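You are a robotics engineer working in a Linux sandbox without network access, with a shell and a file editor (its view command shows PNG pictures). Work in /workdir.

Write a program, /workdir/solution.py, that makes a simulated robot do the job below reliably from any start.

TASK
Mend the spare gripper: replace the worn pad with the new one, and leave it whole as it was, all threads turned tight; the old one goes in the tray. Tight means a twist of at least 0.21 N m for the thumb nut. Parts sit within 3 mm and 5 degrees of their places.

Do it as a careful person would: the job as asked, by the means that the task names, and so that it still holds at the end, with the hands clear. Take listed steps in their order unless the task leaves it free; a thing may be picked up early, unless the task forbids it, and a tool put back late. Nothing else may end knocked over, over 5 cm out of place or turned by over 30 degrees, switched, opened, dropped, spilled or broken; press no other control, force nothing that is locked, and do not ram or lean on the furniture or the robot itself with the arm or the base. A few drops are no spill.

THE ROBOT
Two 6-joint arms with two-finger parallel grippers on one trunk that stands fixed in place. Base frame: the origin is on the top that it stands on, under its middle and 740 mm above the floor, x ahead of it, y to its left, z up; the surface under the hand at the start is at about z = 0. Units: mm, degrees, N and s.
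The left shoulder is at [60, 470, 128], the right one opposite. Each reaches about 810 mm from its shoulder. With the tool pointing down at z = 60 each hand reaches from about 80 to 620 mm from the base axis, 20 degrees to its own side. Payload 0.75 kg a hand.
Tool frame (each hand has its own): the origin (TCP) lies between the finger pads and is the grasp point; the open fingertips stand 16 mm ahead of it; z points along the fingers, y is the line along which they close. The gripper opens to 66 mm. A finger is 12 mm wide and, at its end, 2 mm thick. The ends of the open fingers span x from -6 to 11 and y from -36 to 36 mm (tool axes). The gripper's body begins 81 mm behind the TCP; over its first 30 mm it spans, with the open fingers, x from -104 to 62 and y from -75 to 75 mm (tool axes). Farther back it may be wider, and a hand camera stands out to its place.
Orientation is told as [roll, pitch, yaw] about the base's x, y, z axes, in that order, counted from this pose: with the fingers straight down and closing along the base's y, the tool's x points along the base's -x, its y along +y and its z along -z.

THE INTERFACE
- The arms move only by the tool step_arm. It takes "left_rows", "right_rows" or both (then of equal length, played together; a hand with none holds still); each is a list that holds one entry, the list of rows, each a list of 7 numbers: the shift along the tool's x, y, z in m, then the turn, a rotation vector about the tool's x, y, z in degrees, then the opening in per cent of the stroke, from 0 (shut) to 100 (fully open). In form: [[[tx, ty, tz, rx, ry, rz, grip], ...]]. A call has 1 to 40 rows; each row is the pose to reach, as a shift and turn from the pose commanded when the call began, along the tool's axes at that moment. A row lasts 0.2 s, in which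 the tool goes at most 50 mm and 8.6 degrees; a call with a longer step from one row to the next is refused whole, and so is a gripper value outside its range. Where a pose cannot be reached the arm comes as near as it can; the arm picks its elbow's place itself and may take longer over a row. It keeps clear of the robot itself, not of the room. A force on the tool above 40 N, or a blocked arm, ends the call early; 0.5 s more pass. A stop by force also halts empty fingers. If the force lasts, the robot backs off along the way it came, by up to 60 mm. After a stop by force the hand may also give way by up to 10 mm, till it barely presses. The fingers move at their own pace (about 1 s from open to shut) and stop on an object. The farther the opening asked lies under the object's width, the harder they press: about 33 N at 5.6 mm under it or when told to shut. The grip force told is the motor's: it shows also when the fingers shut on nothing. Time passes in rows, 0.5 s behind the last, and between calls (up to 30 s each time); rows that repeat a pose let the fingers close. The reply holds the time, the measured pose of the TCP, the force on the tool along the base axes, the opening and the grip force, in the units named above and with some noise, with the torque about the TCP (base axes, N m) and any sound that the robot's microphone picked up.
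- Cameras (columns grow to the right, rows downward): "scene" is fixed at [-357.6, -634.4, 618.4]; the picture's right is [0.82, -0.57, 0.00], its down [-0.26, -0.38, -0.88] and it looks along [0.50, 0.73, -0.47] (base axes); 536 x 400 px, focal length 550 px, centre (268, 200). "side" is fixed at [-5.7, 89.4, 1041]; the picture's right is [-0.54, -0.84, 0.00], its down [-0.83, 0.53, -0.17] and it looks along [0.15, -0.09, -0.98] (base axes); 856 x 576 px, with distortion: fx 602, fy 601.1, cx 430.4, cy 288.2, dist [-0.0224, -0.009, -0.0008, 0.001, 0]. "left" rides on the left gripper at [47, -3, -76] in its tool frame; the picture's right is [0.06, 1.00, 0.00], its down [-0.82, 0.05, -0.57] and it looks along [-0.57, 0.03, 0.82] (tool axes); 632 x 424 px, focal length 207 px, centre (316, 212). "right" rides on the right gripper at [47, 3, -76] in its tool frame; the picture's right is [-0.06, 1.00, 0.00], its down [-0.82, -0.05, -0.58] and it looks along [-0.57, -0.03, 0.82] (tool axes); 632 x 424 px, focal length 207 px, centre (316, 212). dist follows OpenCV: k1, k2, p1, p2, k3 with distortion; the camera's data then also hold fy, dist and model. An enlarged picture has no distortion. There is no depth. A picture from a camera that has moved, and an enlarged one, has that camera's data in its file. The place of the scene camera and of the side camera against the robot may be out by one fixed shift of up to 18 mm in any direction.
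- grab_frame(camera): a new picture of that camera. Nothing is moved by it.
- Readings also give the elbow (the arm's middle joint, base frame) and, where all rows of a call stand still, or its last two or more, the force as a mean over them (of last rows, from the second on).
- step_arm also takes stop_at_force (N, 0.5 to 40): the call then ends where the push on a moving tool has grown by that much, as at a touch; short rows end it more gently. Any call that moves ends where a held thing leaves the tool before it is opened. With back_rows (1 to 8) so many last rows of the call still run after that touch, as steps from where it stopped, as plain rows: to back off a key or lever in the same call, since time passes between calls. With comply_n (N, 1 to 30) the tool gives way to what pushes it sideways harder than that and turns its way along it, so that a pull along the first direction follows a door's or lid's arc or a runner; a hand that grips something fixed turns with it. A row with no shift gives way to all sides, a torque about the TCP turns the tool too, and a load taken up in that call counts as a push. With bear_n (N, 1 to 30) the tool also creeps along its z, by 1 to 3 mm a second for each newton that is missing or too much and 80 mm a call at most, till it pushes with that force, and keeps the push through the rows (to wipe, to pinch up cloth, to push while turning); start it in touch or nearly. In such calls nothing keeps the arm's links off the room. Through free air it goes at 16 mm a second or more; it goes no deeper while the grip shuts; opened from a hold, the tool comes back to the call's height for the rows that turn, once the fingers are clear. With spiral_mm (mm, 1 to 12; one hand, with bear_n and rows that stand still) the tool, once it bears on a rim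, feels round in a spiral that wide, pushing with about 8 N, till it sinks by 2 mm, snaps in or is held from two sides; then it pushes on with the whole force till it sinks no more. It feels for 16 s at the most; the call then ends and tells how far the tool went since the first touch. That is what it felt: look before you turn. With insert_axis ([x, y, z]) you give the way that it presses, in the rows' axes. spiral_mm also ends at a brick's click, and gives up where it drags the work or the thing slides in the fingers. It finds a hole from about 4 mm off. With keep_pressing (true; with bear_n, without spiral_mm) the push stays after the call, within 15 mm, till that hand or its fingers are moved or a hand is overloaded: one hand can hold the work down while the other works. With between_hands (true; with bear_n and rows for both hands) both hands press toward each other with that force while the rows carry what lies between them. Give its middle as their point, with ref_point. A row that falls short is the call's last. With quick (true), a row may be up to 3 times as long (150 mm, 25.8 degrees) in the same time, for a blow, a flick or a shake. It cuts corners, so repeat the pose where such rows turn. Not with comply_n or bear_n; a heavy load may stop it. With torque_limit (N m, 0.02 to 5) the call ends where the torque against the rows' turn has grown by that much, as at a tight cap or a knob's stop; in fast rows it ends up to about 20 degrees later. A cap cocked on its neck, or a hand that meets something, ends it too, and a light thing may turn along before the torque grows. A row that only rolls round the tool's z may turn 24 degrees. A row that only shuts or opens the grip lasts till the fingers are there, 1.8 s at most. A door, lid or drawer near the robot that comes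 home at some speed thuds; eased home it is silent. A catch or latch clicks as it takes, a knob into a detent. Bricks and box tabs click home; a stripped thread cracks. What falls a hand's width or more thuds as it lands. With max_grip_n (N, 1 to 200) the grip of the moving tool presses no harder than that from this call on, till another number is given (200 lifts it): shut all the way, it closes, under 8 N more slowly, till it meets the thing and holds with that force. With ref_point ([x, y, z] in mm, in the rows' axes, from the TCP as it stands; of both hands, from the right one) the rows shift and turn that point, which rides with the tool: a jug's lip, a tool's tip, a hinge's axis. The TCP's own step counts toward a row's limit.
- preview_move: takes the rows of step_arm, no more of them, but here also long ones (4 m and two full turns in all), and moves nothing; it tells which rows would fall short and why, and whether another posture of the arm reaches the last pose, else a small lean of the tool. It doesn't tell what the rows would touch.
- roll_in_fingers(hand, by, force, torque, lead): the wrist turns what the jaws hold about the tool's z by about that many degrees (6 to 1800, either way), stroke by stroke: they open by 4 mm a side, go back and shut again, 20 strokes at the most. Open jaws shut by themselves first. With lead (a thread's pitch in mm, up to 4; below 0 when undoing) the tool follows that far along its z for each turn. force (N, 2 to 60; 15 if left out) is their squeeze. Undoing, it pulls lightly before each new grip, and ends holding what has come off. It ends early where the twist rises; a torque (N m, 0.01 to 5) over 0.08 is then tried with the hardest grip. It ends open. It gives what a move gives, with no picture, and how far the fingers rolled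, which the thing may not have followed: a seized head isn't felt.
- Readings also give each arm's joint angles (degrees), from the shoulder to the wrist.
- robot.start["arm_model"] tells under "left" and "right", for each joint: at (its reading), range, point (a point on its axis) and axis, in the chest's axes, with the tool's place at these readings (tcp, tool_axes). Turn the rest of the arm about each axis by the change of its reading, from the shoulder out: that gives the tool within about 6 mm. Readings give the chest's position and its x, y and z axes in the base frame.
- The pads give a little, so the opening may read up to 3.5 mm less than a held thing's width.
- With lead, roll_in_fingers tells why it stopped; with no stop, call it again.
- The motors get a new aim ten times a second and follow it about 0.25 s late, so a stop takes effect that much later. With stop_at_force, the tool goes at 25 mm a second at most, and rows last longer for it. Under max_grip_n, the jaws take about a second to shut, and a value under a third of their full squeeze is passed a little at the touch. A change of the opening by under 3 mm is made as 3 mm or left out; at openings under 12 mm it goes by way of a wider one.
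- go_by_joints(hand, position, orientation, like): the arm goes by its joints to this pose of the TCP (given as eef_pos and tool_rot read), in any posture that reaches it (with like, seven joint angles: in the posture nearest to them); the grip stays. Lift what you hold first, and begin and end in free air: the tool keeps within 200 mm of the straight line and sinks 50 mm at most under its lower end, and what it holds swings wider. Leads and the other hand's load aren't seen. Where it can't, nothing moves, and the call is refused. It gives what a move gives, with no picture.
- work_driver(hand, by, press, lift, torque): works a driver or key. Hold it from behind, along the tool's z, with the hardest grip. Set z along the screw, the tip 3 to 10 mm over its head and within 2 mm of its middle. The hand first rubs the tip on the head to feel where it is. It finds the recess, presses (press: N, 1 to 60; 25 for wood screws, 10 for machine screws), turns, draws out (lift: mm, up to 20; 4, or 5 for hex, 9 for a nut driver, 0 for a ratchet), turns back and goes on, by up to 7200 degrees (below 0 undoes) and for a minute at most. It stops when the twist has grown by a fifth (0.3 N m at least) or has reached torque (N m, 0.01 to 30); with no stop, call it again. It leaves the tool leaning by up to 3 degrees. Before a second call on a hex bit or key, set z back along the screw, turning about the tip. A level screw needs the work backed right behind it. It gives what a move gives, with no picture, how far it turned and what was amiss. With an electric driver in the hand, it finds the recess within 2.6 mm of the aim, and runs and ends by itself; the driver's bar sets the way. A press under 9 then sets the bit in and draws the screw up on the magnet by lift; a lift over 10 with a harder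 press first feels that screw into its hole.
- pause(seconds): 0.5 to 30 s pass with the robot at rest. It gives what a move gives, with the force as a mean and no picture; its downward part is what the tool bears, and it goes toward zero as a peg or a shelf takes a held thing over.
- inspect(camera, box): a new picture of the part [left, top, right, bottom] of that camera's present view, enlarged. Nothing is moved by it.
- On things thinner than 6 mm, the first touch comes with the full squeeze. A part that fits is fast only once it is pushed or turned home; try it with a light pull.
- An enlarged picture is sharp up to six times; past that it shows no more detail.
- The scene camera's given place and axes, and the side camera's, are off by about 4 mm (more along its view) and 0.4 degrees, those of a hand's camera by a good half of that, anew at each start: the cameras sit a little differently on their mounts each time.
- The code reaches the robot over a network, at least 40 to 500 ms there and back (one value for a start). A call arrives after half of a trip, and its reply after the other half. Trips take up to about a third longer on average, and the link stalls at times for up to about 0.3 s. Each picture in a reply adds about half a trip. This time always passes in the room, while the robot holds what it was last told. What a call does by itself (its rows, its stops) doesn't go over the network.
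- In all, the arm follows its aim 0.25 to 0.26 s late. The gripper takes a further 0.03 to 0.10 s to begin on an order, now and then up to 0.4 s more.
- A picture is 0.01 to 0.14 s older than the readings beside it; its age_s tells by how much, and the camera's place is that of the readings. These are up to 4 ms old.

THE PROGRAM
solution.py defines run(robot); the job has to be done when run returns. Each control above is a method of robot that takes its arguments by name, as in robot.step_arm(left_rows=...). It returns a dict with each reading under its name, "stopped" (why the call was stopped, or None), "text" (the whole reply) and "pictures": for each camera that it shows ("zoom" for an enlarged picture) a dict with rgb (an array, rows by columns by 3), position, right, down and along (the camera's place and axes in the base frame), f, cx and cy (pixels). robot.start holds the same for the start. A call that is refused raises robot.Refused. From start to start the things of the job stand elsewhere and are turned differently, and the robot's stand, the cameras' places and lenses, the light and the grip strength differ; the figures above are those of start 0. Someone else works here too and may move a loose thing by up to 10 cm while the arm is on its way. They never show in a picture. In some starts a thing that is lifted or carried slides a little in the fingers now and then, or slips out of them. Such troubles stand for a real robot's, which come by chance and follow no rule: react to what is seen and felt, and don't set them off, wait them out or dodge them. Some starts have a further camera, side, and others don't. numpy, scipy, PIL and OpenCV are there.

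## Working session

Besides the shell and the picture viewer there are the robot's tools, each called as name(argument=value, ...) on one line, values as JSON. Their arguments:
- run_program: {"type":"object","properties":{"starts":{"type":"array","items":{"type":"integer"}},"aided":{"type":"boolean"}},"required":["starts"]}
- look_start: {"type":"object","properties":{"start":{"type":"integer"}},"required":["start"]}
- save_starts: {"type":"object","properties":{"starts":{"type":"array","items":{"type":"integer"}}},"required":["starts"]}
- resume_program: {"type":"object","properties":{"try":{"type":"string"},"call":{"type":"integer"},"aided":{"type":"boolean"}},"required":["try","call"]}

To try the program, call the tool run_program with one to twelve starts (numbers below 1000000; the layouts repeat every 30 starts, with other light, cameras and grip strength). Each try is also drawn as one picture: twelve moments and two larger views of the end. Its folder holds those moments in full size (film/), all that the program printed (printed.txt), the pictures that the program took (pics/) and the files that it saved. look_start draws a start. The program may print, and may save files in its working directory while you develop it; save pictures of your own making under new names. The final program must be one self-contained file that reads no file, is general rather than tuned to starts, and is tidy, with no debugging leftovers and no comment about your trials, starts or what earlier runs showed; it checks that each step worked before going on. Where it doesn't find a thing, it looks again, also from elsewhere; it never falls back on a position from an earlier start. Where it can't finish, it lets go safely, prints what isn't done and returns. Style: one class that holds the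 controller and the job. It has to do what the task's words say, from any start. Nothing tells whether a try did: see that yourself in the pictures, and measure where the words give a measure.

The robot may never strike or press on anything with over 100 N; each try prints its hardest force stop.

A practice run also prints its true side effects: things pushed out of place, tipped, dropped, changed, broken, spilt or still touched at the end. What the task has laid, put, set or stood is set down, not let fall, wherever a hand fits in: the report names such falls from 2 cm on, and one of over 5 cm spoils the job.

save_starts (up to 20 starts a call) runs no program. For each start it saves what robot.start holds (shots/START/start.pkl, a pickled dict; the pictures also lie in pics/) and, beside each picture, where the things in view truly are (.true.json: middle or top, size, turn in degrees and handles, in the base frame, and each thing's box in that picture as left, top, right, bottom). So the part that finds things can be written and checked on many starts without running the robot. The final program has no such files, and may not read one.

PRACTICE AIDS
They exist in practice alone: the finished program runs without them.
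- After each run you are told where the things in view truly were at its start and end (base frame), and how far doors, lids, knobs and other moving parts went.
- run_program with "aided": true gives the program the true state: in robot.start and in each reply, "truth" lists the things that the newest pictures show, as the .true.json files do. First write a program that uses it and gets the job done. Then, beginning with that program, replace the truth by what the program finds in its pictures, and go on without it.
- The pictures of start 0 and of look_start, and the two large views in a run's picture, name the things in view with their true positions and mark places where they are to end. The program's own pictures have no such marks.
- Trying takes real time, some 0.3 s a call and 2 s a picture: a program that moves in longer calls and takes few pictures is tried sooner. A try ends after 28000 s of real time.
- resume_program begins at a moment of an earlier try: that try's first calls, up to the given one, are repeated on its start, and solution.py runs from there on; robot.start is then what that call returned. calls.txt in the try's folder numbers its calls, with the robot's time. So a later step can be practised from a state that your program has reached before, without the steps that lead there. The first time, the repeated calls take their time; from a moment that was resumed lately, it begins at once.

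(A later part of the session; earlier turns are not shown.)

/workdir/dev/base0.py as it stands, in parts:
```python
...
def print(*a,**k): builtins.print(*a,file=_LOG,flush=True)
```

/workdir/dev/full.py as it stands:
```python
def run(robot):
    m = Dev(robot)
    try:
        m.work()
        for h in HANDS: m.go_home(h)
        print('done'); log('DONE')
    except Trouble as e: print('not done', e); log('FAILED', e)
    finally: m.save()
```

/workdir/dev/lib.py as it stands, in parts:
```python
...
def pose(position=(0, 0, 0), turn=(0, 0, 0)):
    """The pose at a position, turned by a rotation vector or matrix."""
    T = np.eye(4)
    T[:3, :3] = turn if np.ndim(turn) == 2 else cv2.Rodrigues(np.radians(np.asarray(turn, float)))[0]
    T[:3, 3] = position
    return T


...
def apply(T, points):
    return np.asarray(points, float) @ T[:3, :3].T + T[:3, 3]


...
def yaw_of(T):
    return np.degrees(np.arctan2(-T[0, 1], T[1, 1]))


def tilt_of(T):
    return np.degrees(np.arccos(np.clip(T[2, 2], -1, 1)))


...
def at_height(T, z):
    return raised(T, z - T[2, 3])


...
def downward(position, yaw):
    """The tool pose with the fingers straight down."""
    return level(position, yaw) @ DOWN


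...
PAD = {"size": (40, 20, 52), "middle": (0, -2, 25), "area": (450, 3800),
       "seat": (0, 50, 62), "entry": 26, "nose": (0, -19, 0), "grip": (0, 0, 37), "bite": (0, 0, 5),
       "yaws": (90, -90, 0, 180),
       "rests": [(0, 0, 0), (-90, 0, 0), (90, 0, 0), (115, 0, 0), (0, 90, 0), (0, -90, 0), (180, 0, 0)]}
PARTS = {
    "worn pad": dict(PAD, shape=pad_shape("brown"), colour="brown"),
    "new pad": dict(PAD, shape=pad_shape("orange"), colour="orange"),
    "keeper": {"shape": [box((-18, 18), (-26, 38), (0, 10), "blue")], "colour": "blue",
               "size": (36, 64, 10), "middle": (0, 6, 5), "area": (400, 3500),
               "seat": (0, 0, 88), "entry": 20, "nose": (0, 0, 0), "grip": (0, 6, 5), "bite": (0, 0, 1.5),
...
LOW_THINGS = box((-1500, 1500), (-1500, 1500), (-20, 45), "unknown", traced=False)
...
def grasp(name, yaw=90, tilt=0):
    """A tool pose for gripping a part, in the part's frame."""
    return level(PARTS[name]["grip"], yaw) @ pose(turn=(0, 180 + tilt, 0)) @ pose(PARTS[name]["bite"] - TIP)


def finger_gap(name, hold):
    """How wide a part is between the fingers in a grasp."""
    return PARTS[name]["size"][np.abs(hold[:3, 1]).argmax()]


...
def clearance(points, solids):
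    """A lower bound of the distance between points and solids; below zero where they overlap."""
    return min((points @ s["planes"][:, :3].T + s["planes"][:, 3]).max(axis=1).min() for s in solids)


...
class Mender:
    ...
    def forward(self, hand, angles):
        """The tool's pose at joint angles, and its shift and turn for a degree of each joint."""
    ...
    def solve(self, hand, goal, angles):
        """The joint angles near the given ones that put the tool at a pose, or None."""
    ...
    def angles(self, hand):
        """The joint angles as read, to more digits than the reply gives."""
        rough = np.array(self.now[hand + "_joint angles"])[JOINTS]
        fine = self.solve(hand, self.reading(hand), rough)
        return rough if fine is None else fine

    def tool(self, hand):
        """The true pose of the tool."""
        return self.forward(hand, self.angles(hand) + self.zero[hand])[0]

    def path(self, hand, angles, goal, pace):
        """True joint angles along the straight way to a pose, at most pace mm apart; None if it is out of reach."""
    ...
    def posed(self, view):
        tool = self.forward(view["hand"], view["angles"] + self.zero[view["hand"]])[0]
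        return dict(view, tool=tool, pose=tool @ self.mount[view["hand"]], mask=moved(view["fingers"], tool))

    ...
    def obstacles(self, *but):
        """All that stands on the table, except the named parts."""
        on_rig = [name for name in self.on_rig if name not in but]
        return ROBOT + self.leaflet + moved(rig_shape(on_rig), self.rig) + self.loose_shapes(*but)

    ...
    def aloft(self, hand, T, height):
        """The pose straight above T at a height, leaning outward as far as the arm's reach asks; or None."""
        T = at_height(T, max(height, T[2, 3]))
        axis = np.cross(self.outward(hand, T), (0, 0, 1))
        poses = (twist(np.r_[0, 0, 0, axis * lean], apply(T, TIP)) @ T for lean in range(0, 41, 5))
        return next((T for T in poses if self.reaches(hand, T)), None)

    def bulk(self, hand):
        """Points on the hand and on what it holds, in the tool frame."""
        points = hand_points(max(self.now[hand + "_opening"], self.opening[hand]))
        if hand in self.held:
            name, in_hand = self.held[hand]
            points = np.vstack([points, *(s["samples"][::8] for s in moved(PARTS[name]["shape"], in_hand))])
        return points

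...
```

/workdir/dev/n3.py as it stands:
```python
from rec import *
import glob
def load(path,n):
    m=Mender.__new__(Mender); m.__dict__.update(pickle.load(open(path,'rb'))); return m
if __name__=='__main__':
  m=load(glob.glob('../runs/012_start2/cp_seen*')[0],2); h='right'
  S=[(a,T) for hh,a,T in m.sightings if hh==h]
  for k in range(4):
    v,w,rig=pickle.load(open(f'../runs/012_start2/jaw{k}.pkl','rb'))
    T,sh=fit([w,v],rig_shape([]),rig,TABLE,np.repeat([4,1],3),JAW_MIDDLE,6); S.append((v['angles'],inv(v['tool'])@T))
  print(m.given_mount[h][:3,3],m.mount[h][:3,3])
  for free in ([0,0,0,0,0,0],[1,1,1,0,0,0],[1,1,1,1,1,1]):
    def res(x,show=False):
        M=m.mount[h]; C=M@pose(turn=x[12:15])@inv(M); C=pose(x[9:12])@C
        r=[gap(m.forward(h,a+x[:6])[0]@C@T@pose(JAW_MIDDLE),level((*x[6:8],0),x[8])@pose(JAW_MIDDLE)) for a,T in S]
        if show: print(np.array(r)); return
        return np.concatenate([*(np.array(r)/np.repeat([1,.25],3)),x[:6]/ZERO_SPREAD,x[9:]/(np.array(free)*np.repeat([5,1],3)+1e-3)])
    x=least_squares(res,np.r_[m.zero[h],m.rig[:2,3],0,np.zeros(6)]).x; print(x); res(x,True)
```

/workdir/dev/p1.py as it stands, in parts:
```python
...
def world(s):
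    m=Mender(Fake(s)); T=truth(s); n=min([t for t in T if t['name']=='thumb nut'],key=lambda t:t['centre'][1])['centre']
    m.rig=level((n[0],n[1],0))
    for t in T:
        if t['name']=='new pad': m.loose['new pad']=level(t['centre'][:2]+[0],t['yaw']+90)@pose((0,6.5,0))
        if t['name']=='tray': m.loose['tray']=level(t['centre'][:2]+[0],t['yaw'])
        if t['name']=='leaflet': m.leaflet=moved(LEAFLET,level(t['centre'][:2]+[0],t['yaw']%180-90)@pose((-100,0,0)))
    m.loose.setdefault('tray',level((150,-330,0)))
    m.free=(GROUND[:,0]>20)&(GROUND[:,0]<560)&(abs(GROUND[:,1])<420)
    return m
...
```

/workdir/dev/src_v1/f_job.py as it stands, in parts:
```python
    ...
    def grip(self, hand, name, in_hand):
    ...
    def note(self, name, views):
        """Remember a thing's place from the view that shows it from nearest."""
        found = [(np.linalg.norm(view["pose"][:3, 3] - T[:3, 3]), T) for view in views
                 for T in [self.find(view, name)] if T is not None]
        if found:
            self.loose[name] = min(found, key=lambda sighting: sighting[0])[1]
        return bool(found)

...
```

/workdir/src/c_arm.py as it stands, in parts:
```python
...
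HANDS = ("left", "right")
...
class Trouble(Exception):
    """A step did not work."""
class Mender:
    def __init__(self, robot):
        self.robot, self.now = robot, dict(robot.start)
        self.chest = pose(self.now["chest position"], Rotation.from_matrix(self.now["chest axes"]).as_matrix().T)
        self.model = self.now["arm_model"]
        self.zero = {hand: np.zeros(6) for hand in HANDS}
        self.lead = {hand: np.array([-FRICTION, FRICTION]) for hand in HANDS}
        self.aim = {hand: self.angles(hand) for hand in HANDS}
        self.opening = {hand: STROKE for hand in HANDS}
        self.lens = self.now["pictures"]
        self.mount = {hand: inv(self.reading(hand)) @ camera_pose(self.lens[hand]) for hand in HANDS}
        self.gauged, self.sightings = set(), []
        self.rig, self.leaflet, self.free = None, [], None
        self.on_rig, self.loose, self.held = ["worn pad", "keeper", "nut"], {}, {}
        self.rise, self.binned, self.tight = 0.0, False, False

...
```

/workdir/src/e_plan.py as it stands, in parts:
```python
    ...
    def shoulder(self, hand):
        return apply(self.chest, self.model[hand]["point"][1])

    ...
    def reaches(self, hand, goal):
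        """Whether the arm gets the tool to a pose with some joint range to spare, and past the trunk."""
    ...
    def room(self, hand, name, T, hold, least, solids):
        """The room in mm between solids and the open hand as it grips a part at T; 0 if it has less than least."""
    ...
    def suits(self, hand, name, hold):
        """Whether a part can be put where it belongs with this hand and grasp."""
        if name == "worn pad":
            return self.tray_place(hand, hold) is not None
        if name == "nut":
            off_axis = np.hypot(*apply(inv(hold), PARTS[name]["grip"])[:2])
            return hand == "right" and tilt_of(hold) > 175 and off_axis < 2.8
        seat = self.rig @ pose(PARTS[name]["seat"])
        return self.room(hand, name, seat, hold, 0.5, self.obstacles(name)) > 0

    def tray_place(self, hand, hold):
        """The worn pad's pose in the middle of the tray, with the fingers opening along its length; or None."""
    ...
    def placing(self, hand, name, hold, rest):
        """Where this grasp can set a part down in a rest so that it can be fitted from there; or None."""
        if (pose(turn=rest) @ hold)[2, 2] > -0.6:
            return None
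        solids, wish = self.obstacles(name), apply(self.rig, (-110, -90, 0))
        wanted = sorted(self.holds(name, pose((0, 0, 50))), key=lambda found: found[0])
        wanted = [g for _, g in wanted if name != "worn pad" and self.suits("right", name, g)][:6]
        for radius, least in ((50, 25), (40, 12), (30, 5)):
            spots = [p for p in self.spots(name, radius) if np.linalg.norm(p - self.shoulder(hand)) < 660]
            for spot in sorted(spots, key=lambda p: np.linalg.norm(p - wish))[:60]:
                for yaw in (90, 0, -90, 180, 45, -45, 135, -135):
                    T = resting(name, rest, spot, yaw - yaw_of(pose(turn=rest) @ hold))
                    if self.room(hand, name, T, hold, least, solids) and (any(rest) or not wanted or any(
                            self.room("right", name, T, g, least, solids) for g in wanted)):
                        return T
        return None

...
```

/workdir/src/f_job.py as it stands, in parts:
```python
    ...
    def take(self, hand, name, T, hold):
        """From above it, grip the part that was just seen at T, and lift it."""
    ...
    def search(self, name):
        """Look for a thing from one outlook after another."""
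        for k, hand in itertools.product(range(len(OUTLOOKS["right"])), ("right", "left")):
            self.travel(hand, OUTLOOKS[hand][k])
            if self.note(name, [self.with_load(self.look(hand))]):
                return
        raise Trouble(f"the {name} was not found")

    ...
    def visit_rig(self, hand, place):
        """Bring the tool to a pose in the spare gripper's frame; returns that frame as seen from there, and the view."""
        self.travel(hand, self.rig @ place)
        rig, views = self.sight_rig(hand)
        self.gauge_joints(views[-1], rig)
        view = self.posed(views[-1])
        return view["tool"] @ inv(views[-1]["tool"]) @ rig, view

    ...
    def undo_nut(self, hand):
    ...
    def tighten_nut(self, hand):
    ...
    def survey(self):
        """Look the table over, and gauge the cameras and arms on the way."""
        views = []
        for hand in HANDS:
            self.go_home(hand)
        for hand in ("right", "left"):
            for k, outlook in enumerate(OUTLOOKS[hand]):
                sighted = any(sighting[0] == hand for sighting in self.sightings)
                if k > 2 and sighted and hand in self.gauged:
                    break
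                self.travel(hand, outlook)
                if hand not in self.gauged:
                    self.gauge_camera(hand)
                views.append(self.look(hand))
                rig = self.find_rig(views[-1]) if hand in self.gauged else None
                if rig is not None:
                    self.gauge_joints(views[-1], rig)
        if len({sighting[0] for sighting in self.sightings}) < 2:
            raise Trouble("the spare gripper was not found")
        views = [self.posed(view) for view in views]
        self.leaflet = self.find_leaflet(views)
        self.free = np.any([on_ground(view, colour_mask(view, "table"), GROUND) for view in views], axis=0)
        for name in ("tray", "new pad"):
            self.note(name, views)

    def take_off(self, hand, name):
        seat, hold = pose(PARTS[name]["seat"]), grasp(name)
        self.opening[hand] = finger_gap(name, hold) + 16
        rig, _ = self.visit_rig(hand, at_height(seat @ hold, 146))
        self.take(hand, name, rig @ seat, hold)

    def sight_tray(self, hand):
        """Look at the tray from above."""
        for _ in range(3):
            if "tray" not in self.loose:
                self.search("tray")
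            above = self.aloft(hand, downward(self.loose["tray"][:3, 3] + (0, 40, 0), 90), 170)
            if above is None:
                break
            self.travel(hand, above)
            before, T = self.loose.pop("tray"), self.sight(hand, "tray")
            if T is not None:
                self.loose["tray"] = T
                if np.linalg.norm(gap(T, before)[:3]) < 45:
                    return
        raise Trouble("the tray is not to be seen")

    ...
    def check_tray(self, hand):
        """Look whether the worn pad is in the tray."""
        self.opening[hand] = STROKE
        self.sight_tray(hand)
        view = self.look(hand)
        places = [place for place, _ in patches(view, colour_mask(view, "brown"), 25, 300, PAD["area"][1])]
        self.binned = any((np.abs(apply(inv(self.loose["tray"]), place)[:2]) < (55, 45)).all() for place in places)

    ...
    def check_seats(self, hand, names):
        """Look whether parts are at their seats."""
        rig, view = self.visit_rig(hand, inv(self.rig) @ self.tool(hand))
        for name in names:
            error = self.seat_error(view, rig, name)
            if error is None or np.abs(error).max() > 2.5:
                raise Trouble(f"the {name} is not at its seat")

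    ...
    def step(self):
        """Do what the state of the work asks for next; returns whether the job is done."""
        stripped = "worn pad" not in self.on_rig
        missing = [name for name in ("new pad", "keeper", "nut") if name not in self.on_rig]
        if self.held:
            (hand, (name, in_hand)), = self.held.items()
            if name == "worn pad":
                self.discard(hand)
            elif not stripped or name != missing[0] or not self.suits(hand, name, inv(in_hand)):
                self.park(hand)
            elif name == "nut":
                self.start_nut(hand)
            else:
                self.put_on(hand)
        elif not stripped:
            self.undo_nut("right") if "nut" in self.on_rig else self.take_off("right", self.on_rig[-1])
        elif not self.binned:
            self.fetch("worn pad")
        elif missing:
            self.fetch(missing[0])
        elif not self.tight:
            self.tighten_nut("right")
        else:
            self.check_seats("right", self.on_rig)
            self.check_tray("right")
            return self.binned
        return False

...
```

```bash
cd /workdir && python - <<'EOF'
p='src/f_job.py'; s=open(p).read()
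old=s[s.index("    def take_off(self, hand, name):"):s.index("    def sight_tray")]
new='''    def take_off(self, name):
        """Lift the keeper or a pad off the jaw."""
        seat = pose(PARTS[name]["seat"])
        grips = [(hand, hold) for hand, hold in self.grips(name, self.rig @ seat, 0.5) if abs(hold[0, 1]) > 0.9]
        if not grips:
            raise Trouble(f"the {name} is out of reach")
        hand, hold = min(grips, key=lambda grip: (not self.suits(grip[0], name, grip[1]), grip[0] != self.main))
        self.opening[hand] = finger_gap(name, hold) + 16
        rig, _ = self.visit_rig(hand, seat @ hold @ pose((0, 0, -37)))
        self.take(hand, name, rig @ seat, hold)

'''
s=s.replace(old,new)
s=s.replace('''self.undo_nut("right") if "nut" in self.on_rig else self.take_off("right", self.on_rig[-1])''','''self.undo_nut(self.main) if "nut" in self.on_rig else self.take_off(self.on_rig[-1])''')
s=s.replace('self.tighten_nut("right")','self.tighten_nut(self.main)').replace('self.check_seats("right", self.on_rig)','self.check_seats(self.main, self.on_rig)').replace('self.check_tray("right")','self.check_tray(self.main)')
s=s.replace('''        views = [self.posed(view) for view in views]
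''','''        self.main = min(HANDS, key=lambda hand: np.linalg.norm(self.rig[:3, 3] - self.shoulder(hand)))
        views = [self.posed(view) for view in views]
''')
s=s.replace('''        for name in ("tray", "new pad"):
            self.note(name, views)
''','''        for name in ("tray", "new pad"):
            if not self.note(name, views):
                self.search(name)
''')
open(p,'w').write(s)
p='src/e_plan.py'; s=open(p).read()
s=s.replace('return hand == "right" and tilt_of','return hand == self.main and tilt_of').replace('self.suits("right", name, g)','self.suits(self.main, name, g)').replace('self.room("right", name, T, g','self.room(self.main, name, T, g')
s=s.replace('''            return self.tray_place(hand, hold) is not None''','''            return "tray" not in self.loose or self.tray_place(hand, hold) is not None''')
open(p,'w').write(s)
p='src/c_arm.py'; s=open(p).read()
s=s.replace("self.rig, self.leaflet, self.free = None, [], None","self.rig, self.main, self.leaflet, self.free = None, None, [], None")
open(p,'w').write(s)
EOF
sed -i "s/m.rig=level((n\[0\],n\[1\],0))/m.rig=level((n[0],n[1],0)); m.main='right'/" dev/p1.py
./build.sh dev/full.py && cd dev && cat > p2.py <<'EOF'
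from p1 import *
for s in range(30):
    m=world(s); o=[]; m.on_rig.remove('nut')
    for name in('keeper','worn pad'):
        seat=pose(PARTS[name]['seat'])
        grips = [(hand, hold) for hand, hold in m.grips(name, m.rig @ seat, 0.5) if abs(hold[0, 1]) > 0.9]
        hand, hold = min(grips, key=lambda grip: (not m.suits(grip[0], name, grip[1]), grip[0] != m.main))
        o.append((hand,round(yaw_of(hold)),round(180-tilt_of(hold)),m.suits(hand,name,hold))); m.on_rig.remove(name)
    print(s,m.rig[:2,3],o,m.reaches('right',m.rig@downward((-20,20,200),50)), m.loose['tray'][:2,3], m.loose['new pad'][:2,3])
EOF
python p2.py
```

```text
1500 solution.py
0 [220. -28.] [('right', 90, 0, np.True_), ('right', 90, 0, True)] True [ 264. -232.] [65.85 80.69]
1 [ 270. -128.] [('right', 90, 0, np.True_), ('right', 90, 0, True)] True [ 287. -290.] [160.19  43.91]
2 [270. -28.] [('right', 90, 0, np.True_), ('right', 90, 0, True)] True [ 151. -179.] [130.48  56.68]
3 [ 270. -128.] [('right', 90, 0, np.True_), ('right', 90, 0, True)] True [ 237. -306.] [171.57 151.25]
4 [ 270. -128.] [('right', 90, 0, np.True_), ('right', 90, 0, True)] True [ 176. -271.] [197.45 224.46]
5 [ 270. -178.] [('right', 90, 0, np.True_), ('right', 90, 0, True)] True [ 225. -344.] [288.82 129.26]
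6 [170. -78.] [('right', 90, 0, np.True_), ('right', 90, 0, True)] True [  74. -249.] [165.23 246.5 ]
7 [ 220. -128.] [('right', 90, 0, np.True_), ('right', 90, 0, True)] True [ 228. -307.] [148.79 207.95]
8 [170. -78.] [('right', 90, 0, np.True_), ('right', 90, 0, True)] True [ 150. -330.] [ 16.79 314.55]
9 [ 270. -128.] [('right', 90, 0, np.True_), ('right', 90, 0, True)] True [ 222. -309.] [143.6  -64.87]
10 [220. -78.] [('right', 90, 0, np.True_), ('right', 90, 0, True)] True [ 122. -177.] [124.45 184.48]
11 [320. -78.] [('right', 90, 0, np.True_), ('right', 90, 0, True)] True [ 320. -236.] [121.05 187.09]
12 [270. -28.] [('right', 90, 0, np.True_), ('right', 90, 0, True)] True [ 279. -213.] [134.43  51.65]
13 [270. -28.] [('right', 90, 0, np.True_), ('right', 90, 0, True)] True [ 236. -203.] [111.35  60.57]
14 [220. -28.] [('right', 90, 0, np.True_), ('right', 90, 0, True)] True [ 139. -194.] [266.25 377.21]
15 [270. -28.] [('right', 90, 0, np.True_), ('right', 90, 0, True)] True [ 155. -194.] [151.52 140.68]
16 [270. -78.] [('right', 90, 0, np.True_), ('right', 90, 0, True)] True [ 265. -290.] [218.63 251.61]
17 [270. -28.] [('right', 90, 0, np.True_), ('right', 90, 0, True)] True [ 163. -220.] [357.38   3.76]
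18 [320. -28.] [('right', 90, 0, np.True_), ('right', 90, 0, True)] True [ 278. -216.] [423.5  67. ]
19 [170. -78.] [('right', 90, 0, np.True_), ('right', 90, 0, True)] True [ 228. -249.] [ 66.27 141.68]
20 [270. -28.] [('right', 90, 0, np.True_), ('right', 90, 0, True)] True [ 335. -215.] [180.85  53.69]
21 [270. -78.] [('right', 90, 0, np.True_), ('right', 90, 0, True)] True [ 268. -224.] [118.89 279.78]
22 [220. -78.] [('right', 90, 0, np.True_), ('right', 90, 0, True)] True [ 223. -275.] [278.63 229.39]
23 [220. -78.] [('right', 90, 0, np.True_), ('right', 90, 0, True)] True [ 256. -242.] [259.94 253.36]
24 [270. -78.] [('right', 90, 0, np.True_), ('right', 90, 0, True)] True [ 155. -234.] [359.45 -84.79]
25 [ 270. -128.] [('right', 90, 0, np.True_), ('right', 90, 0, True)] True [ 190. -258.] [205.26 178.18]
26 [270. -78.] [('right', 90, 0, np.True_), ('right', 90, 0, True)] True [ 266. -256.] [147.85 116.84]
27 [270. -78.] [('right', 90, 0, np.True_), ('right', 90, 0, True)] True [ 139. -204.] [276.35 284.43]
28 [ 270. -178.] [('right', 90, 0, np.True_), ('right', 90, 0, True)] True [ 240. -358.] [213.77 163.5 ]
29 [270. -28.] [('right', 90, 0, np.True_), ('right', 90, 0, True)] True [ 213. -215.] [ 53.65 106.36]
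```

```bash
cd /workdir/dev && ls ../runs/017_start18/cp_t* | head -2 && cat > p3.py <<'EOF'
from n3 import *
m=load(sorted(glob.glob('../runs/017_start18/cp_t*'))[0],18); h='right'; m.main=h
print(m.zero, m.rig[:3,3], m.tool(h)[:3,3], yaw_of(m.tool(h)), m.angles(h))
goal=m.rig@at_height(pose(PAD['seat'])@grasp('worn pad'),146)
print(m.reaches(h,goal), m.model[h]['range'])
q=m.angles(h)+m.zero[h]
for z in (110,130,146,150,170):
    print(z,m.solve(h,at_height(goal,z),q), m.reaches(h,at_height(goal,z)))
for hh in (130,190,230):
    up,over=m.aloft(h,m.tool(h),hh),m.aloft(h,goal,hh)
    a=m.path(h,q,up,40); b=m.path(h,a[-1],over,40); c=None if b is None else m.path(h,b[-1],goal,40)
    print(hh,tilt_of(over),a is None,b is None,c is None)
    if c is not None:
        pts=m.bulk(h); solids=[LOW_THINGS]+m.obstacles()
        for leg in (a,b,c):
            sw=np.vstack([apply(m.forward(h,x)[0],pts) for x in leg]); 
            print([(i,round(clearance(sw,[s]),1),round(min(15, *(clearance(apply(T, pts), [s]) - 3 for T in (m.tool(h), goal))),1)) for i,s in enumerate(solids) if clearance(sw,[s])<15])
EOF
python p3.py
```

```text
../runs/017_start18/cp_t05_108.pkl
../runs/017_start18/cp_t06_110.pkl
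{'left': array([-0.95, -0.4 ,  0.32, -0.29,  1.82,  1.34]), 'right': array([-0.31, -0.22,  0.08,  3.73, -1.89,  2.41])} [319.7  -20.53   0.  ] [163.24 -59.84  65.56] 89.98178822283863 [ 76.37  18.43  97.2   -4.19  65.87 -16.2 ]
False [[-175.0, 175.0], [-104.0, 70.0], [0.0, 0.0], [2.0, 178.0], [-175.0, 175.0], [-105.0, 126.0], [-175.0, 175.0]]
110 [ 62.75  49.75  33.88  -0.02  96.4  -28.14] True
130 [ 62.75  51.58  26.51  -0.02 101.94 -28.14] True
146 None False
150 None False
170 None False
130 175.0 False False True
190 169.99999999999997 False False True
230 165.00000000000003 False False True
```

run_program(starts=[0,18,1,3,4,6,7,8,9,10,11,12], aided=true)

```text
start 0: the program ran to its end; ended at 336 s after 166 calls; force stops 0; side effects: grip pad right is still touched; picture: runs/018_start0/film.png
truly, at the start (base frame, mm): finger pad middle [220.0, 124.0, 88.0], turned 90.0 degrees; pad keeper middle [220.0, 162.0, 93.0], turned 90.0 degrees; new pad middle [69.0, 75.0, 26.0], turned -61.0 degrees; pad keeper middle [220.0, -22.0, 93.0], turned -90.0 degrees; thumb nut middle [220.0, 168.0, 107.0], turned -90.0 degrees; thumb nut middle [220.0, -28.0, 107.0], turned -90.0 degrees; worn pad middle [220.0, 16.0, 88.0], turned -90.0 degrees; scrap tray top [264.0, -232.0, 4.0], turned -67.0 degrees; leaflet middle [465.0, 77.0, 133.0], turned -91.0 degrees; tray middle [264.0, -232.0, 15.0], turned -67.0 degrees
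truly, at the end (base frame, mm): finger pad middle [220.0, 124.0, 88.0], turned 90.0 degrees; pad keeper middle [220.0, 162.0, 93.0], turned 90.0 degrees; new pad middle [67.0, 81.0, 191.0], turned -62.0 degrees; pad keeper middle [158.0, -160.0, 5.0], turned 135.0 degrees; thumb nut middle [220.0, 168.0, 107.0], turned -90.0 degrees; thumb nut middle [102.0, -120.0, 9.0], turned 14.0 degrees; worn pad middle [270.0, -229.0, 30.0], turned 25.0 degrees; scrap tray top [265.0, -232.0, 4.0], turned -67.0 degrees; tray middle [265.0, -232.0, 15.0], turned -67.0 degrees; leaflet middle [465.0, 77.0, 133.0], turned -91.0 degrees
Trying again: something is in the way of the worn pad.
Trying again: something is in the way of the worn pad.
Trying again: the left hand has no clear way to [220.  30. 146.].
Trying again: the left hand has no clear way to [220.  30. 146.].
Trying again: the left hand has no clear way to [220.  30. 146.].
Trying again: the left hand has no clear way to [220.  30. 146.].
Trying again: the left hand has no clear way to [220.  30. 146.].
Trying again: the left hand has no clear way to [220.  30. 146.].
Trying again: the left hand has no clear way to [220.  30. 146.].
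Trying again: the left hand has no clear way to [220.  30. 146.].
Trying again: the left hand has no clear way to [220.  30. 146.].
Trying again: the left hand has no clear way to [220.  30. 146.].
not done the left hand has no clear way to [220.  30. 146.]

start 18: the program ran to its end; ended at 697 s after 345 calls; force stops 0; side effects: none; picture: runs/018_start18/film.png
truly, at the start (base frame, mm): finger pad middle [320.0, 124.0, 88.0], turned 90.0 degrees; pad keeper middle [320.0, 162.0, 93.0], turned 90.0 degrees; new pad middle [417.0, 67.0, 26.0], turned 180.0 degrees; pad keeper middle [320.0, -22.0, 93.0], turned -90.0 degrees; thumb nut middle [320.0, 168.0, 107.0], turned -90.0 degrees; thumb nut middle [320.0, -28.0, 107.0], turned -90.0 degrees; worn pad middle [320.0, 16.0, 88.0], turned -90.0 degrees; scrap tray top [278.0, -216.0, 4.0], turned -126.0 degrees; tray middle [278.0, -216.0, 15.0], turned -126.0 degrees; leaflet middle [637.0, 96.0, 133.0], turned -86.0 degrees
truly, at the end (base frame, mm): finger pad middle [320.0, 124.0, 88.0], turned 90.0 degrees; pad keeper middle [320.0, 162.0, 93.0], turned 90.0 degrees; new pad middle [320.0, 15.0, 88.0], turned -90.0 degrees; pad keeper middle [320.0, -22.0, 93.0], turned -90.0 degrees; thumb nut middle [320.0, 168.0, 107.0], turned -90.0 degrees; thumb nut middle [320.0, -28.0, 107.0], turned -52.0 degrees; worn pad middle [273.0, -213.0, 30.0], turned 144.0 degrees; scrap tray top [278.0, -216.0, 4.0], turned -126.0 degrees; tray middle [278.0, -216.0, 15.0], turned -126.0 degrees
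done

start 1: the program ran to its end; ended at 741 s after 382 calls; force stops 0; side effects: none; picture: runs/018_start1/film.png
truly, at the start (base frame, mm): finger pad middle [270.0, 24.0, 88.0], turned 90.0 degrees; pad keeper middle [270.0, 62.0, 93.0], turned 90.0 degrees; new pad middle [155.0, 40.0, 26.0], turned -143.0 degrees; pad keeper middle [270.0, -122.0, 93.0], turned -90.0 degrees; thumb nut middle [270.0, 68.0, 107.0], turned -90.0 degrees; thumb nut middle [270.0, -128.0, 107.0], turned -90.0 degrees; worn pad middle [270.0, -84.0, 88.0], turned -90.0 degrees; scrap tray top [287.0, -290.0, 4.0], turned -88.0 degrees; tray middle [287.0, -290.0, 15.0], turned -88.0 degrees; leaflet middle [551.0, -60.0, 133.0], turned -95.0 degrees
truly, at the end (base frame, mm): finger pad middle [270.0, 24.0, 88.0], turned 90.0 degrees; pad keeper middle [270.0, 62.0, 93.0], turned 90.0 degrees; new pad middle [270.0, -85.0, 88.0], turned -90.0 degrees; pad keeper middle [270.0, -122.0, 93.0], turned -89.0 degrees; thumb nut middle [270.0, 68.0, 107.0], turned -90.0 degrees; thumb nut middle [270.0, -128.0, 107.0], turned -66.0 degrees; worn pad middle [292.0, -304.0, 30.0], turned 2.0 degrees; scrap tray top [288.0, -290.0, 4.0], turned -88.0 degrees; tray middle [288.0, -290.0, 15.0], turned -88.0 degrees
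Trying again: something is in the way of the worn pad.
Trying again: something is in the way of the worn pad.
Trying again: something is in the way of the worn pad.
Trying again: something is in the way of the worn pad.
Trying again: something is in the way of the worn pad.
Trying again: the fingers did not close on the keeper.
done

start 3: the program ran to its end; ended at 39 s after 31 calls; force stops 0; side effects: none; picture: runs/018_start3/film.png
truly, at the start (base frame, mm): finger pad middle [270.0, 24.0, 88.0], turned 90.0 degrees; pad keeper middle [270.0, 62.0, 93.0], turned 90.0 degrees; new pad middle [176.0, 156.0, 26.0], turned 47.0 degrees; pad keeper middle [270.0, -122.0, 93.0], turned -90.0 degrees; thumb nut middle [270.0, 68.0, 107.0], turned -90.0 degrees; thumb nut middle [270.0, -128.0, 107.0], turned -90.0 degrees; worn pad middle [270.0, -84.0, 88.0], turned -90.0 degrees; scrap tray top [237.0, -306.0, 4.0], turned -81.0 degrees; leaflet middle [470.0, -114.0, 133.0], turned -93.0 degrees; tray middle [237.0, -306.0, 15.0], turned -81.0 degrees
truly, at the end (base frame, mm): finger pad middle [270.0, 24.0, 88.0], turned 90.0 degrees; pad keeper middle [270.0, 62.0, 93.0], turned 90.0 degrees; new pad middle [176.0, 156.0, 26.0], turned 47.0 degrees; pad keeper middle [270.0, -122.0, 93.0], turned -90.0 degrees; thumb nut middle [270.0, 68.0, 107.0], turned -90.0 degrees; thumb nut middle [270.0, -128.0, 107.0], turned -90.0 degrees; worn pad middle [270.0, -84.0, 88.0], turned -90.0 degrees; scrap tray top [237.0, -306.0, 4.0], turned -81.0 degrees; tray middle [237.0, -306.0, 15.0], turned -81.0 degrees; leaflet middle [470.0, -114.0, 133.0], turned -93.0 degrees
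not done the spare gripper was not found

start 4: the program ran to its end; ended at 687 s after 331 calls; force stops 0; side effects: none; picture: runs/018_start4/film.png
truly, at the start (base frame, mm): finger pad middle [270.0, 24.0, 88.0], turned 90.0 degrees; pad keeper middle [270.0, 62.0, 93.0], turned 90.0 degrees; new pad middle [192.0, 228.0, 26.0], turned 147.0 degrees; pad keeper middle [270.0, -122.0, 93.0], turned -90.0 degrees; thumb nut middle [270.0, 68.0, 107.0], turned -90.0 degrees; thumb nut middle [270.0, -128.0, 107.0], turned -90.0 degrees; worn pad middle [270.0, -84.0, 88.0], turned -90.0 degrees; scrap tray top [176.0, -271.0, 4.0], turned -88.0 degrees; leaflet middle [525.0, -97.0, 133.0], turned -87.0 degrees; tray middle [176.0, -271.0, 15.0], turned -88.0 degrees
truly, at the end (base frame, mm): finger pad middle [270.0, 24.0, 88.0], turned 90.0 degrees; pad keeper middle [270.0, 62.0, 93.0], turned 90.0 degrees; new pad middle [270.0, -84.0, 88.0], turned -90.0 degrees; pad keeper middle [270.0, -122.0, 93.0], turned -90.0 degrees; thumb nut middle [270.0, 68.0, 107.0], turned -90.0 degrees; thumb nut middle [270.0, -128.0, 107.0], turned -66.0 degrees; worn pad middle [180.0, -278.0, 30.0], turned 3.0 degrees; scrap tray top [176.0, -271.0, 4.0], turned -88.0 degrees; tray middle [176.0, -271.0, 15.0], turned -88.0 degrees; leaflet middle [525.0, -97.0, 133.0], turned -87.0 degrees
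done

start 6: the program ran to its end; ended at 663 s after 311 calls; force stops 0; side effects: none; picture: runs/018_start6/film.png
truly, at the start (base frame, mm): finger pad middle [170.0, 74.0, 88.0], turned 90.0 degrees; pad keeper middle [170.0, 112.0, 93.0], turned 90.0 degrees; new pad middle [165.0, 240.0, 26.0], turned -92.0 degrees; pad keeper middle [170.0, -72.0, 93.0], turned -90.0 degrees; thumb nut middle [170.0, 118.0, 107.0], turned -90.0 degrees; thumb nut middle [170.0, -78.0, 107.0], turned -90.0 degrees; worn pad middle [170.0, -34.0, 88.0], turned -90.0 degrees; scrap tray top [74.0, -249.0, 4.0], turned -60.0 degrees; leaflet middle [400.0, 33.0, 133.0], turned -100.0 degrees; tray middle [74.0, -249.0, 15.0], turned -60.0 degrees; work gloves middle [502.0, 459.0, 13.0], turned -102.0 degrees
truly, at the end (base frame, mm): finger pad middle [170.0, 74.0, 88.0], turned 90.0 degrees; pad keeper middle [170.0, 112.0, 93.0], turned 90.0 degrees; new pad middle [170.0, -35.0, 88.0], turned -90.0 degrees; pad keeper middle [170.0, -72.0, 93.0], turned -90.0 degrees; thumb nut middle [170.0, 118.0, 107.0], turned -90.0 degrees; thumb nut middle [170.0, -78.0, 107.0], turned -22.0 degrees; worn pad middle [79.0, -248.0, 30.0], turned 29.0 degrees; scrap tray top [74.0, -249.0, 4.0], turned -60.0 degrees; tray middle [74.0, -249.0, 15.0], turned -60.0 degrees; leaflet middle [400.0, 33.0, 133.0], turned -100.0 degrees; work gloves middle [502.0, 459.0, 13.0], turned -102.0 degrees
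done

start 7: the program ran to its end; ended at 571 s after 296 calls; force stops 0; side effects: none; picture: runs/018_start7/film.png
truly, at the start (base frame, mm): finger pad middle [220.0, 24.0, 88.0], turned 90.0 degrees; pad keeper middle [220.0, 62.0, 93.0], turned 90.0 degrees; new pad middle [143.0, 205.0, 26.0], turned -153.0 degrees; pad keeper middle [220.0, -122.0, 93.0], turned -90.0 degrees; thumb nut middle [220.0, 68.0, 107.0], turned -90.0 degrees; thumb nut middle [220.0, -128.0, 107.0], turned -90.0 degrees; worn pad middle [220.0, -84.0, 88.0], turned -90.0 degrees; scrap tray top [228.0, -307.0, 4.0], turned -93.0 degrees; leaflet middle [448.0, -55.0, 133.0], turned -88.0 degrees; tray middle [228.0, -307.0, 15.0], turned -93.0 degrees
truly, at the end (base frame, mm): finger pad middle [220.0, 24.0, 88.0], turned 90.0 degrees; pad keeper middle [220.0, 62.0, 93.0], turned 90.0 degrees; new pad middle [220.0, -85.0, 88.0], turned -90.0 degrees; pad keeper middle [220.0, -122.0, 93.0], turned -90.0 degrees; thumb nut middle [220.0, 68.0, 107.0], turned -90.0 degrees; thumb nut middle [220.0, -128.0, 107.0], turned -66.0 degrees; worn pad middle [231.0, -312.0, 30.0], turned -3.0 degrees; scrap tray top [228.0, -307.0, 4.0], turned -93.0 degrees; tray middle [228.0, -307.0, 15.0], turned -93.0 degrees; leaflet middle [448.0, -55.0, 133.0], turned -88.0 degrees
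done

start 8: the program ran to its end; ended at 659 s after 327 calls; force stops 0; side effects: none; picture: runs/018_start8/film.png
truly, at the start (base frame, mm): finger pad middle [170.0, 74.0, 88.0], turned 90.0 degrees; pad keeper middle [170.0, 112.0, 93.0], turned 90.0 degrees; new pad middle [16.0, 321.0, 26.0], turned 97.0 degrees; pad keeper middle [170.0, -72.0, 93.0], turned -90.0 degrees; thumb nut middle [170.0, 118.0, 107.0], turned -90.0 degrees; thumb nut middle [170.0, -78.0, 107.0], turned -90.0 degrees; worn pad middle [170.0, -34.0, 88.0], turned -90.0 degrees; scrap tray top [56.0, -265.0, 4.0], turned -102.0 degrees; leaflet middle [451.0, -54.0, 133.0], turned -93.0 degrees
truly, at the end (base frame, mm): finger pad middle [170.0, 74.0, 88.0], turned 90.0 degrees; pad keeper middle [170.0, 112.0, 93.0], turned 90.0 degrees; new pad middle [170.0, -35.0, 88.0], turned -90.0 degrees; pad keeper middle [170.0, -72.0, 93.0], turned -90.0 degrees; thumb nut middle [170.0, 118.0, 107.0], turned -90.0 degrees; thumb nut middle [170.0, -78.0, 107.0], turned -24.0 degrees; worn pad middle [61.0, -279.0, 30.0], turned -14.0 degrees; scrap tray top [56.0, -265.0, 4.0], turned -102.0 degrees; tray middle [56.0, -265.0, 15.0], turned -102.0 degrees; leaflet middle [451.0, -54.0, 133.0], turned -93.0 degrees; work gloves middle [502.0, 459.0, 13.0], turned -102.0 degrees
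done

start 9: the program ran to its end; ended at 582 s after 291 calls; force stops 0; side effects: none; picture: runs/018_start9/film.png
truly, at the start (base frame, mm): finger pad middle [270.0, 24.0, 88.0], turned 90.0 degrees; pad keeper middle [270.0, 62.0, 93.0], turned 90.0 degrees; new pad middle [150.0, -66.0, 26.0], turned -10.0 degrees; pad keeper middle [270.0, -122.0, 93.0], turned -90.0 degrees; thumb nut middle [270.0, 68.0, 107.0], turned -90.0 degrees; thumb nut middle [270.0, -128.0, 107.0], turned -90.0 degrees; worn pad middle [270.0, -84.0, 88.0], turned -90.0 degrees; scrap tray top [222.0, -309.0, 4.0], turned -77.0 degrees; tray middle [222.0, -309.0, 15.0], turned -77.0 degrees; leaflet middle [486.0, -115.0, 133.0], turned -81.0 degrees
truly, at the end (base frame, mm): finger pad middle [270.0, 24.0, 88.0], turned 90.0 degrees; pad keeper middle [270.0, 62.0, 93.0], turned 90.0 degrees; new pad middle [270.0, -85.0, 88.0], turned -90.0 degrees; pad keeper middle [270.0, -122.0, 93.0], turned -90.0 degrees; thumb nut middle [270.0, 68.0, 107.0], turned -90.0 degrees; thumb nut middle [270.0, -128.0, 107.0], turned -70.0 degrees; worn pad middle [227.0, -316.0, 30.0], turned 13.0 degrees; scrap tray top [222.0, -309.0, 4.0], turned -77.0 degrees; tray middle [222.0, -309.0, 15.0], turned -77.0 degrees; leaflet middle [486.0, -115.0, 133.0], turned -81.0 degrees
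done

start 10: the program ran to its end; ended at 543 s after 319 calls; force stops 0; side effects: none; picture: runs/018_start10/film.png
truly, at the start (base frame, mm): finger pad middle [220.0, 74.0, 88.0], turned 90.0 degrees; pad keeper middle [220.0, 112.0, 93.0], turned 90.0 degrees; new pad middle [124.0, 178.0, 26.0], turned -94.0 degrees; pad keeper middle [220.0, -72.0, 93.0], turned -90.0 degrees; thumb nut middle [220.0, 118.0, 107.0], turned -90.0 degrees; thumb nut middle [220.0, -78.0, 107.0], turned -90.0 degrees; worn pad middle [220.0, -34.0, 88.0], turned -90.0 degrees; scrap tray top [122.0, -177.0, 4.0], turned -56.0 degrees; leaflet middle [453.0, -9.0, 133.0], turned -92.0 degrees; tray middle [122.0, -177.0, 15.0], turned -56.0 degrees
truly, at the end (base frame, mm): finger pad middle [220.0, 74.0, 88.0], turned 90.0 degrees; pad keeper middle [220.0, 112.0, 93.0], turned 90.0 degrees; new pad middle [220.0, -35.0, 88.0], turned -90.0 degrees; pad keeper middle [220.0, -72.0, 93.0], turned -90.0 degrees; thumb nut middle [220.0, 118.0, 107.0], turned -90.0 degrees; thumb nut middle [220.0, -78.0, 107.0], turned -43.0 degrees; worn pad middle [127.0, -176.0, 30.0], turned 32.0 degrees; scrap tray top [122.0, -177.0, 4.0], turned -56.0 degrees; tray middle [122.0, -177.0, 15.0], turned -56.0 degrees
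done

start 11: the program ran to its end; ended at 596 s after 342 calls; force stops 0; side effects: none; picture: runs/018_start11/film.png
truly, at the start (base frame, mm): finger pad middle [320.0, 74.0, 88.0], turned 90.0 degrees; pad keeper middle [320.0, 112.0, 93.0], turned 90.0 degrees; new pad middle [116.0, 183.0, 26.0], turned -141.0 degrees; pad keeper middle [320.0, -72.0, 93.0], turned -90.0 degrees; thumb nut middle [320.0, 118.0, 107.0], turned -90.0 degrees; thumb nut middle [320.0, -78.0, 107.0], turned -90.0 degrees; worn pad middle [320.0, -34.0, 88.0], turned -90.0 degrees; scrap tray top [320.0, -236.0, 4.0], turned -90.0 degrees; tray middle [320.0, -236.0, 15.0], turned -90.0 degrees; leaflet middle [594.0, -39.0, 133.0], turned -79.0 degrees
truly, at the end (base frame, mm): finger pad middle [320.0, 74.0, 88.0], turned 90.0 degrees; pad keeper middle [320.0, 112.0, 93.0], turned 90.0 degrees; new pad middle [320.0, -35.0, 88.0], turned -90.0 degrees; pad keeper middle [320.0, -73.0, 93.0], turned -90.0 degrees; thumb nut middle [320.0, 118.0, 107.0], turned -90.0 degrees; thumb nut middle [320.0, -78.0, 107.0], turned -150.0 degrees; worn pad middle [326.0, -247.0, 30.0], turned 0.0 degrees; scrap tray top [320.0, -236.0, 4.0], turned -90.0 degrees; tray middle [320.0, -236.0, 15.0], turned -90.0 degrees
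done

start 12: the program ran to its end; ended at 655 s after 352 calls; force stops 0; side effects: none; picture: runs/018_start12/film.png
truly, at the start (base frame, mm): finger pad middle [270.0, 124.0, 88.0], turned 90.0 degrees; pad keeper middle [270.0, 162.0, 93.0], turned 90.0 degrees; new pad middle [140.0, 55.0, 26.0], turned 31.0 degrees; pad keeper middle [270.0, -22.0, 93.0], turned -90.0 degrees; thumb nut middle [270.0, 168.0, 107.0], turned -90.0 degrees; thumb nut middle [270.0, -28.0, 107.0], turned -90.0 degrees; worn pad middle [270.0, 16.0, 88.0], turned -90.0 degrees; scrap tray top [279.0, -213.0, 4.0], turned -107.0 degrees; leaflet middle [496.0, -54.0, 133.0], turned -86.0 degrees; tray middle [279.0, -213.0, 15.0], turned -107.0 degrees
truly, at the end (base frame, mm): finger pad middle [270.0, 124.0, 88.0], turned 90.0 degrees; pad keeper middle [270.0, 162.0, 93.0], turned 90.0 degrees; new pad middle [270.0, 15.0, 88.0], turned -90.0 degrees; pad keeper middle [270.0, -22.0, 93.0], turned -90.0 degrees; thumb nut middle [270.0, 168.0, 107.0], turned -90.0 degrees; thumb nut middle [270.0, -28.0, 107.0], turned -65.0 degrees; worn pad middle [282.0, -215.0, 30.0], turned -18.0 degrees; scrap tray top [279.0, -213.0, 4.0], turned -107.0 degrees; tray middle [279.0, -213.0, 15.0], turned -107.0 degrees
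done
```

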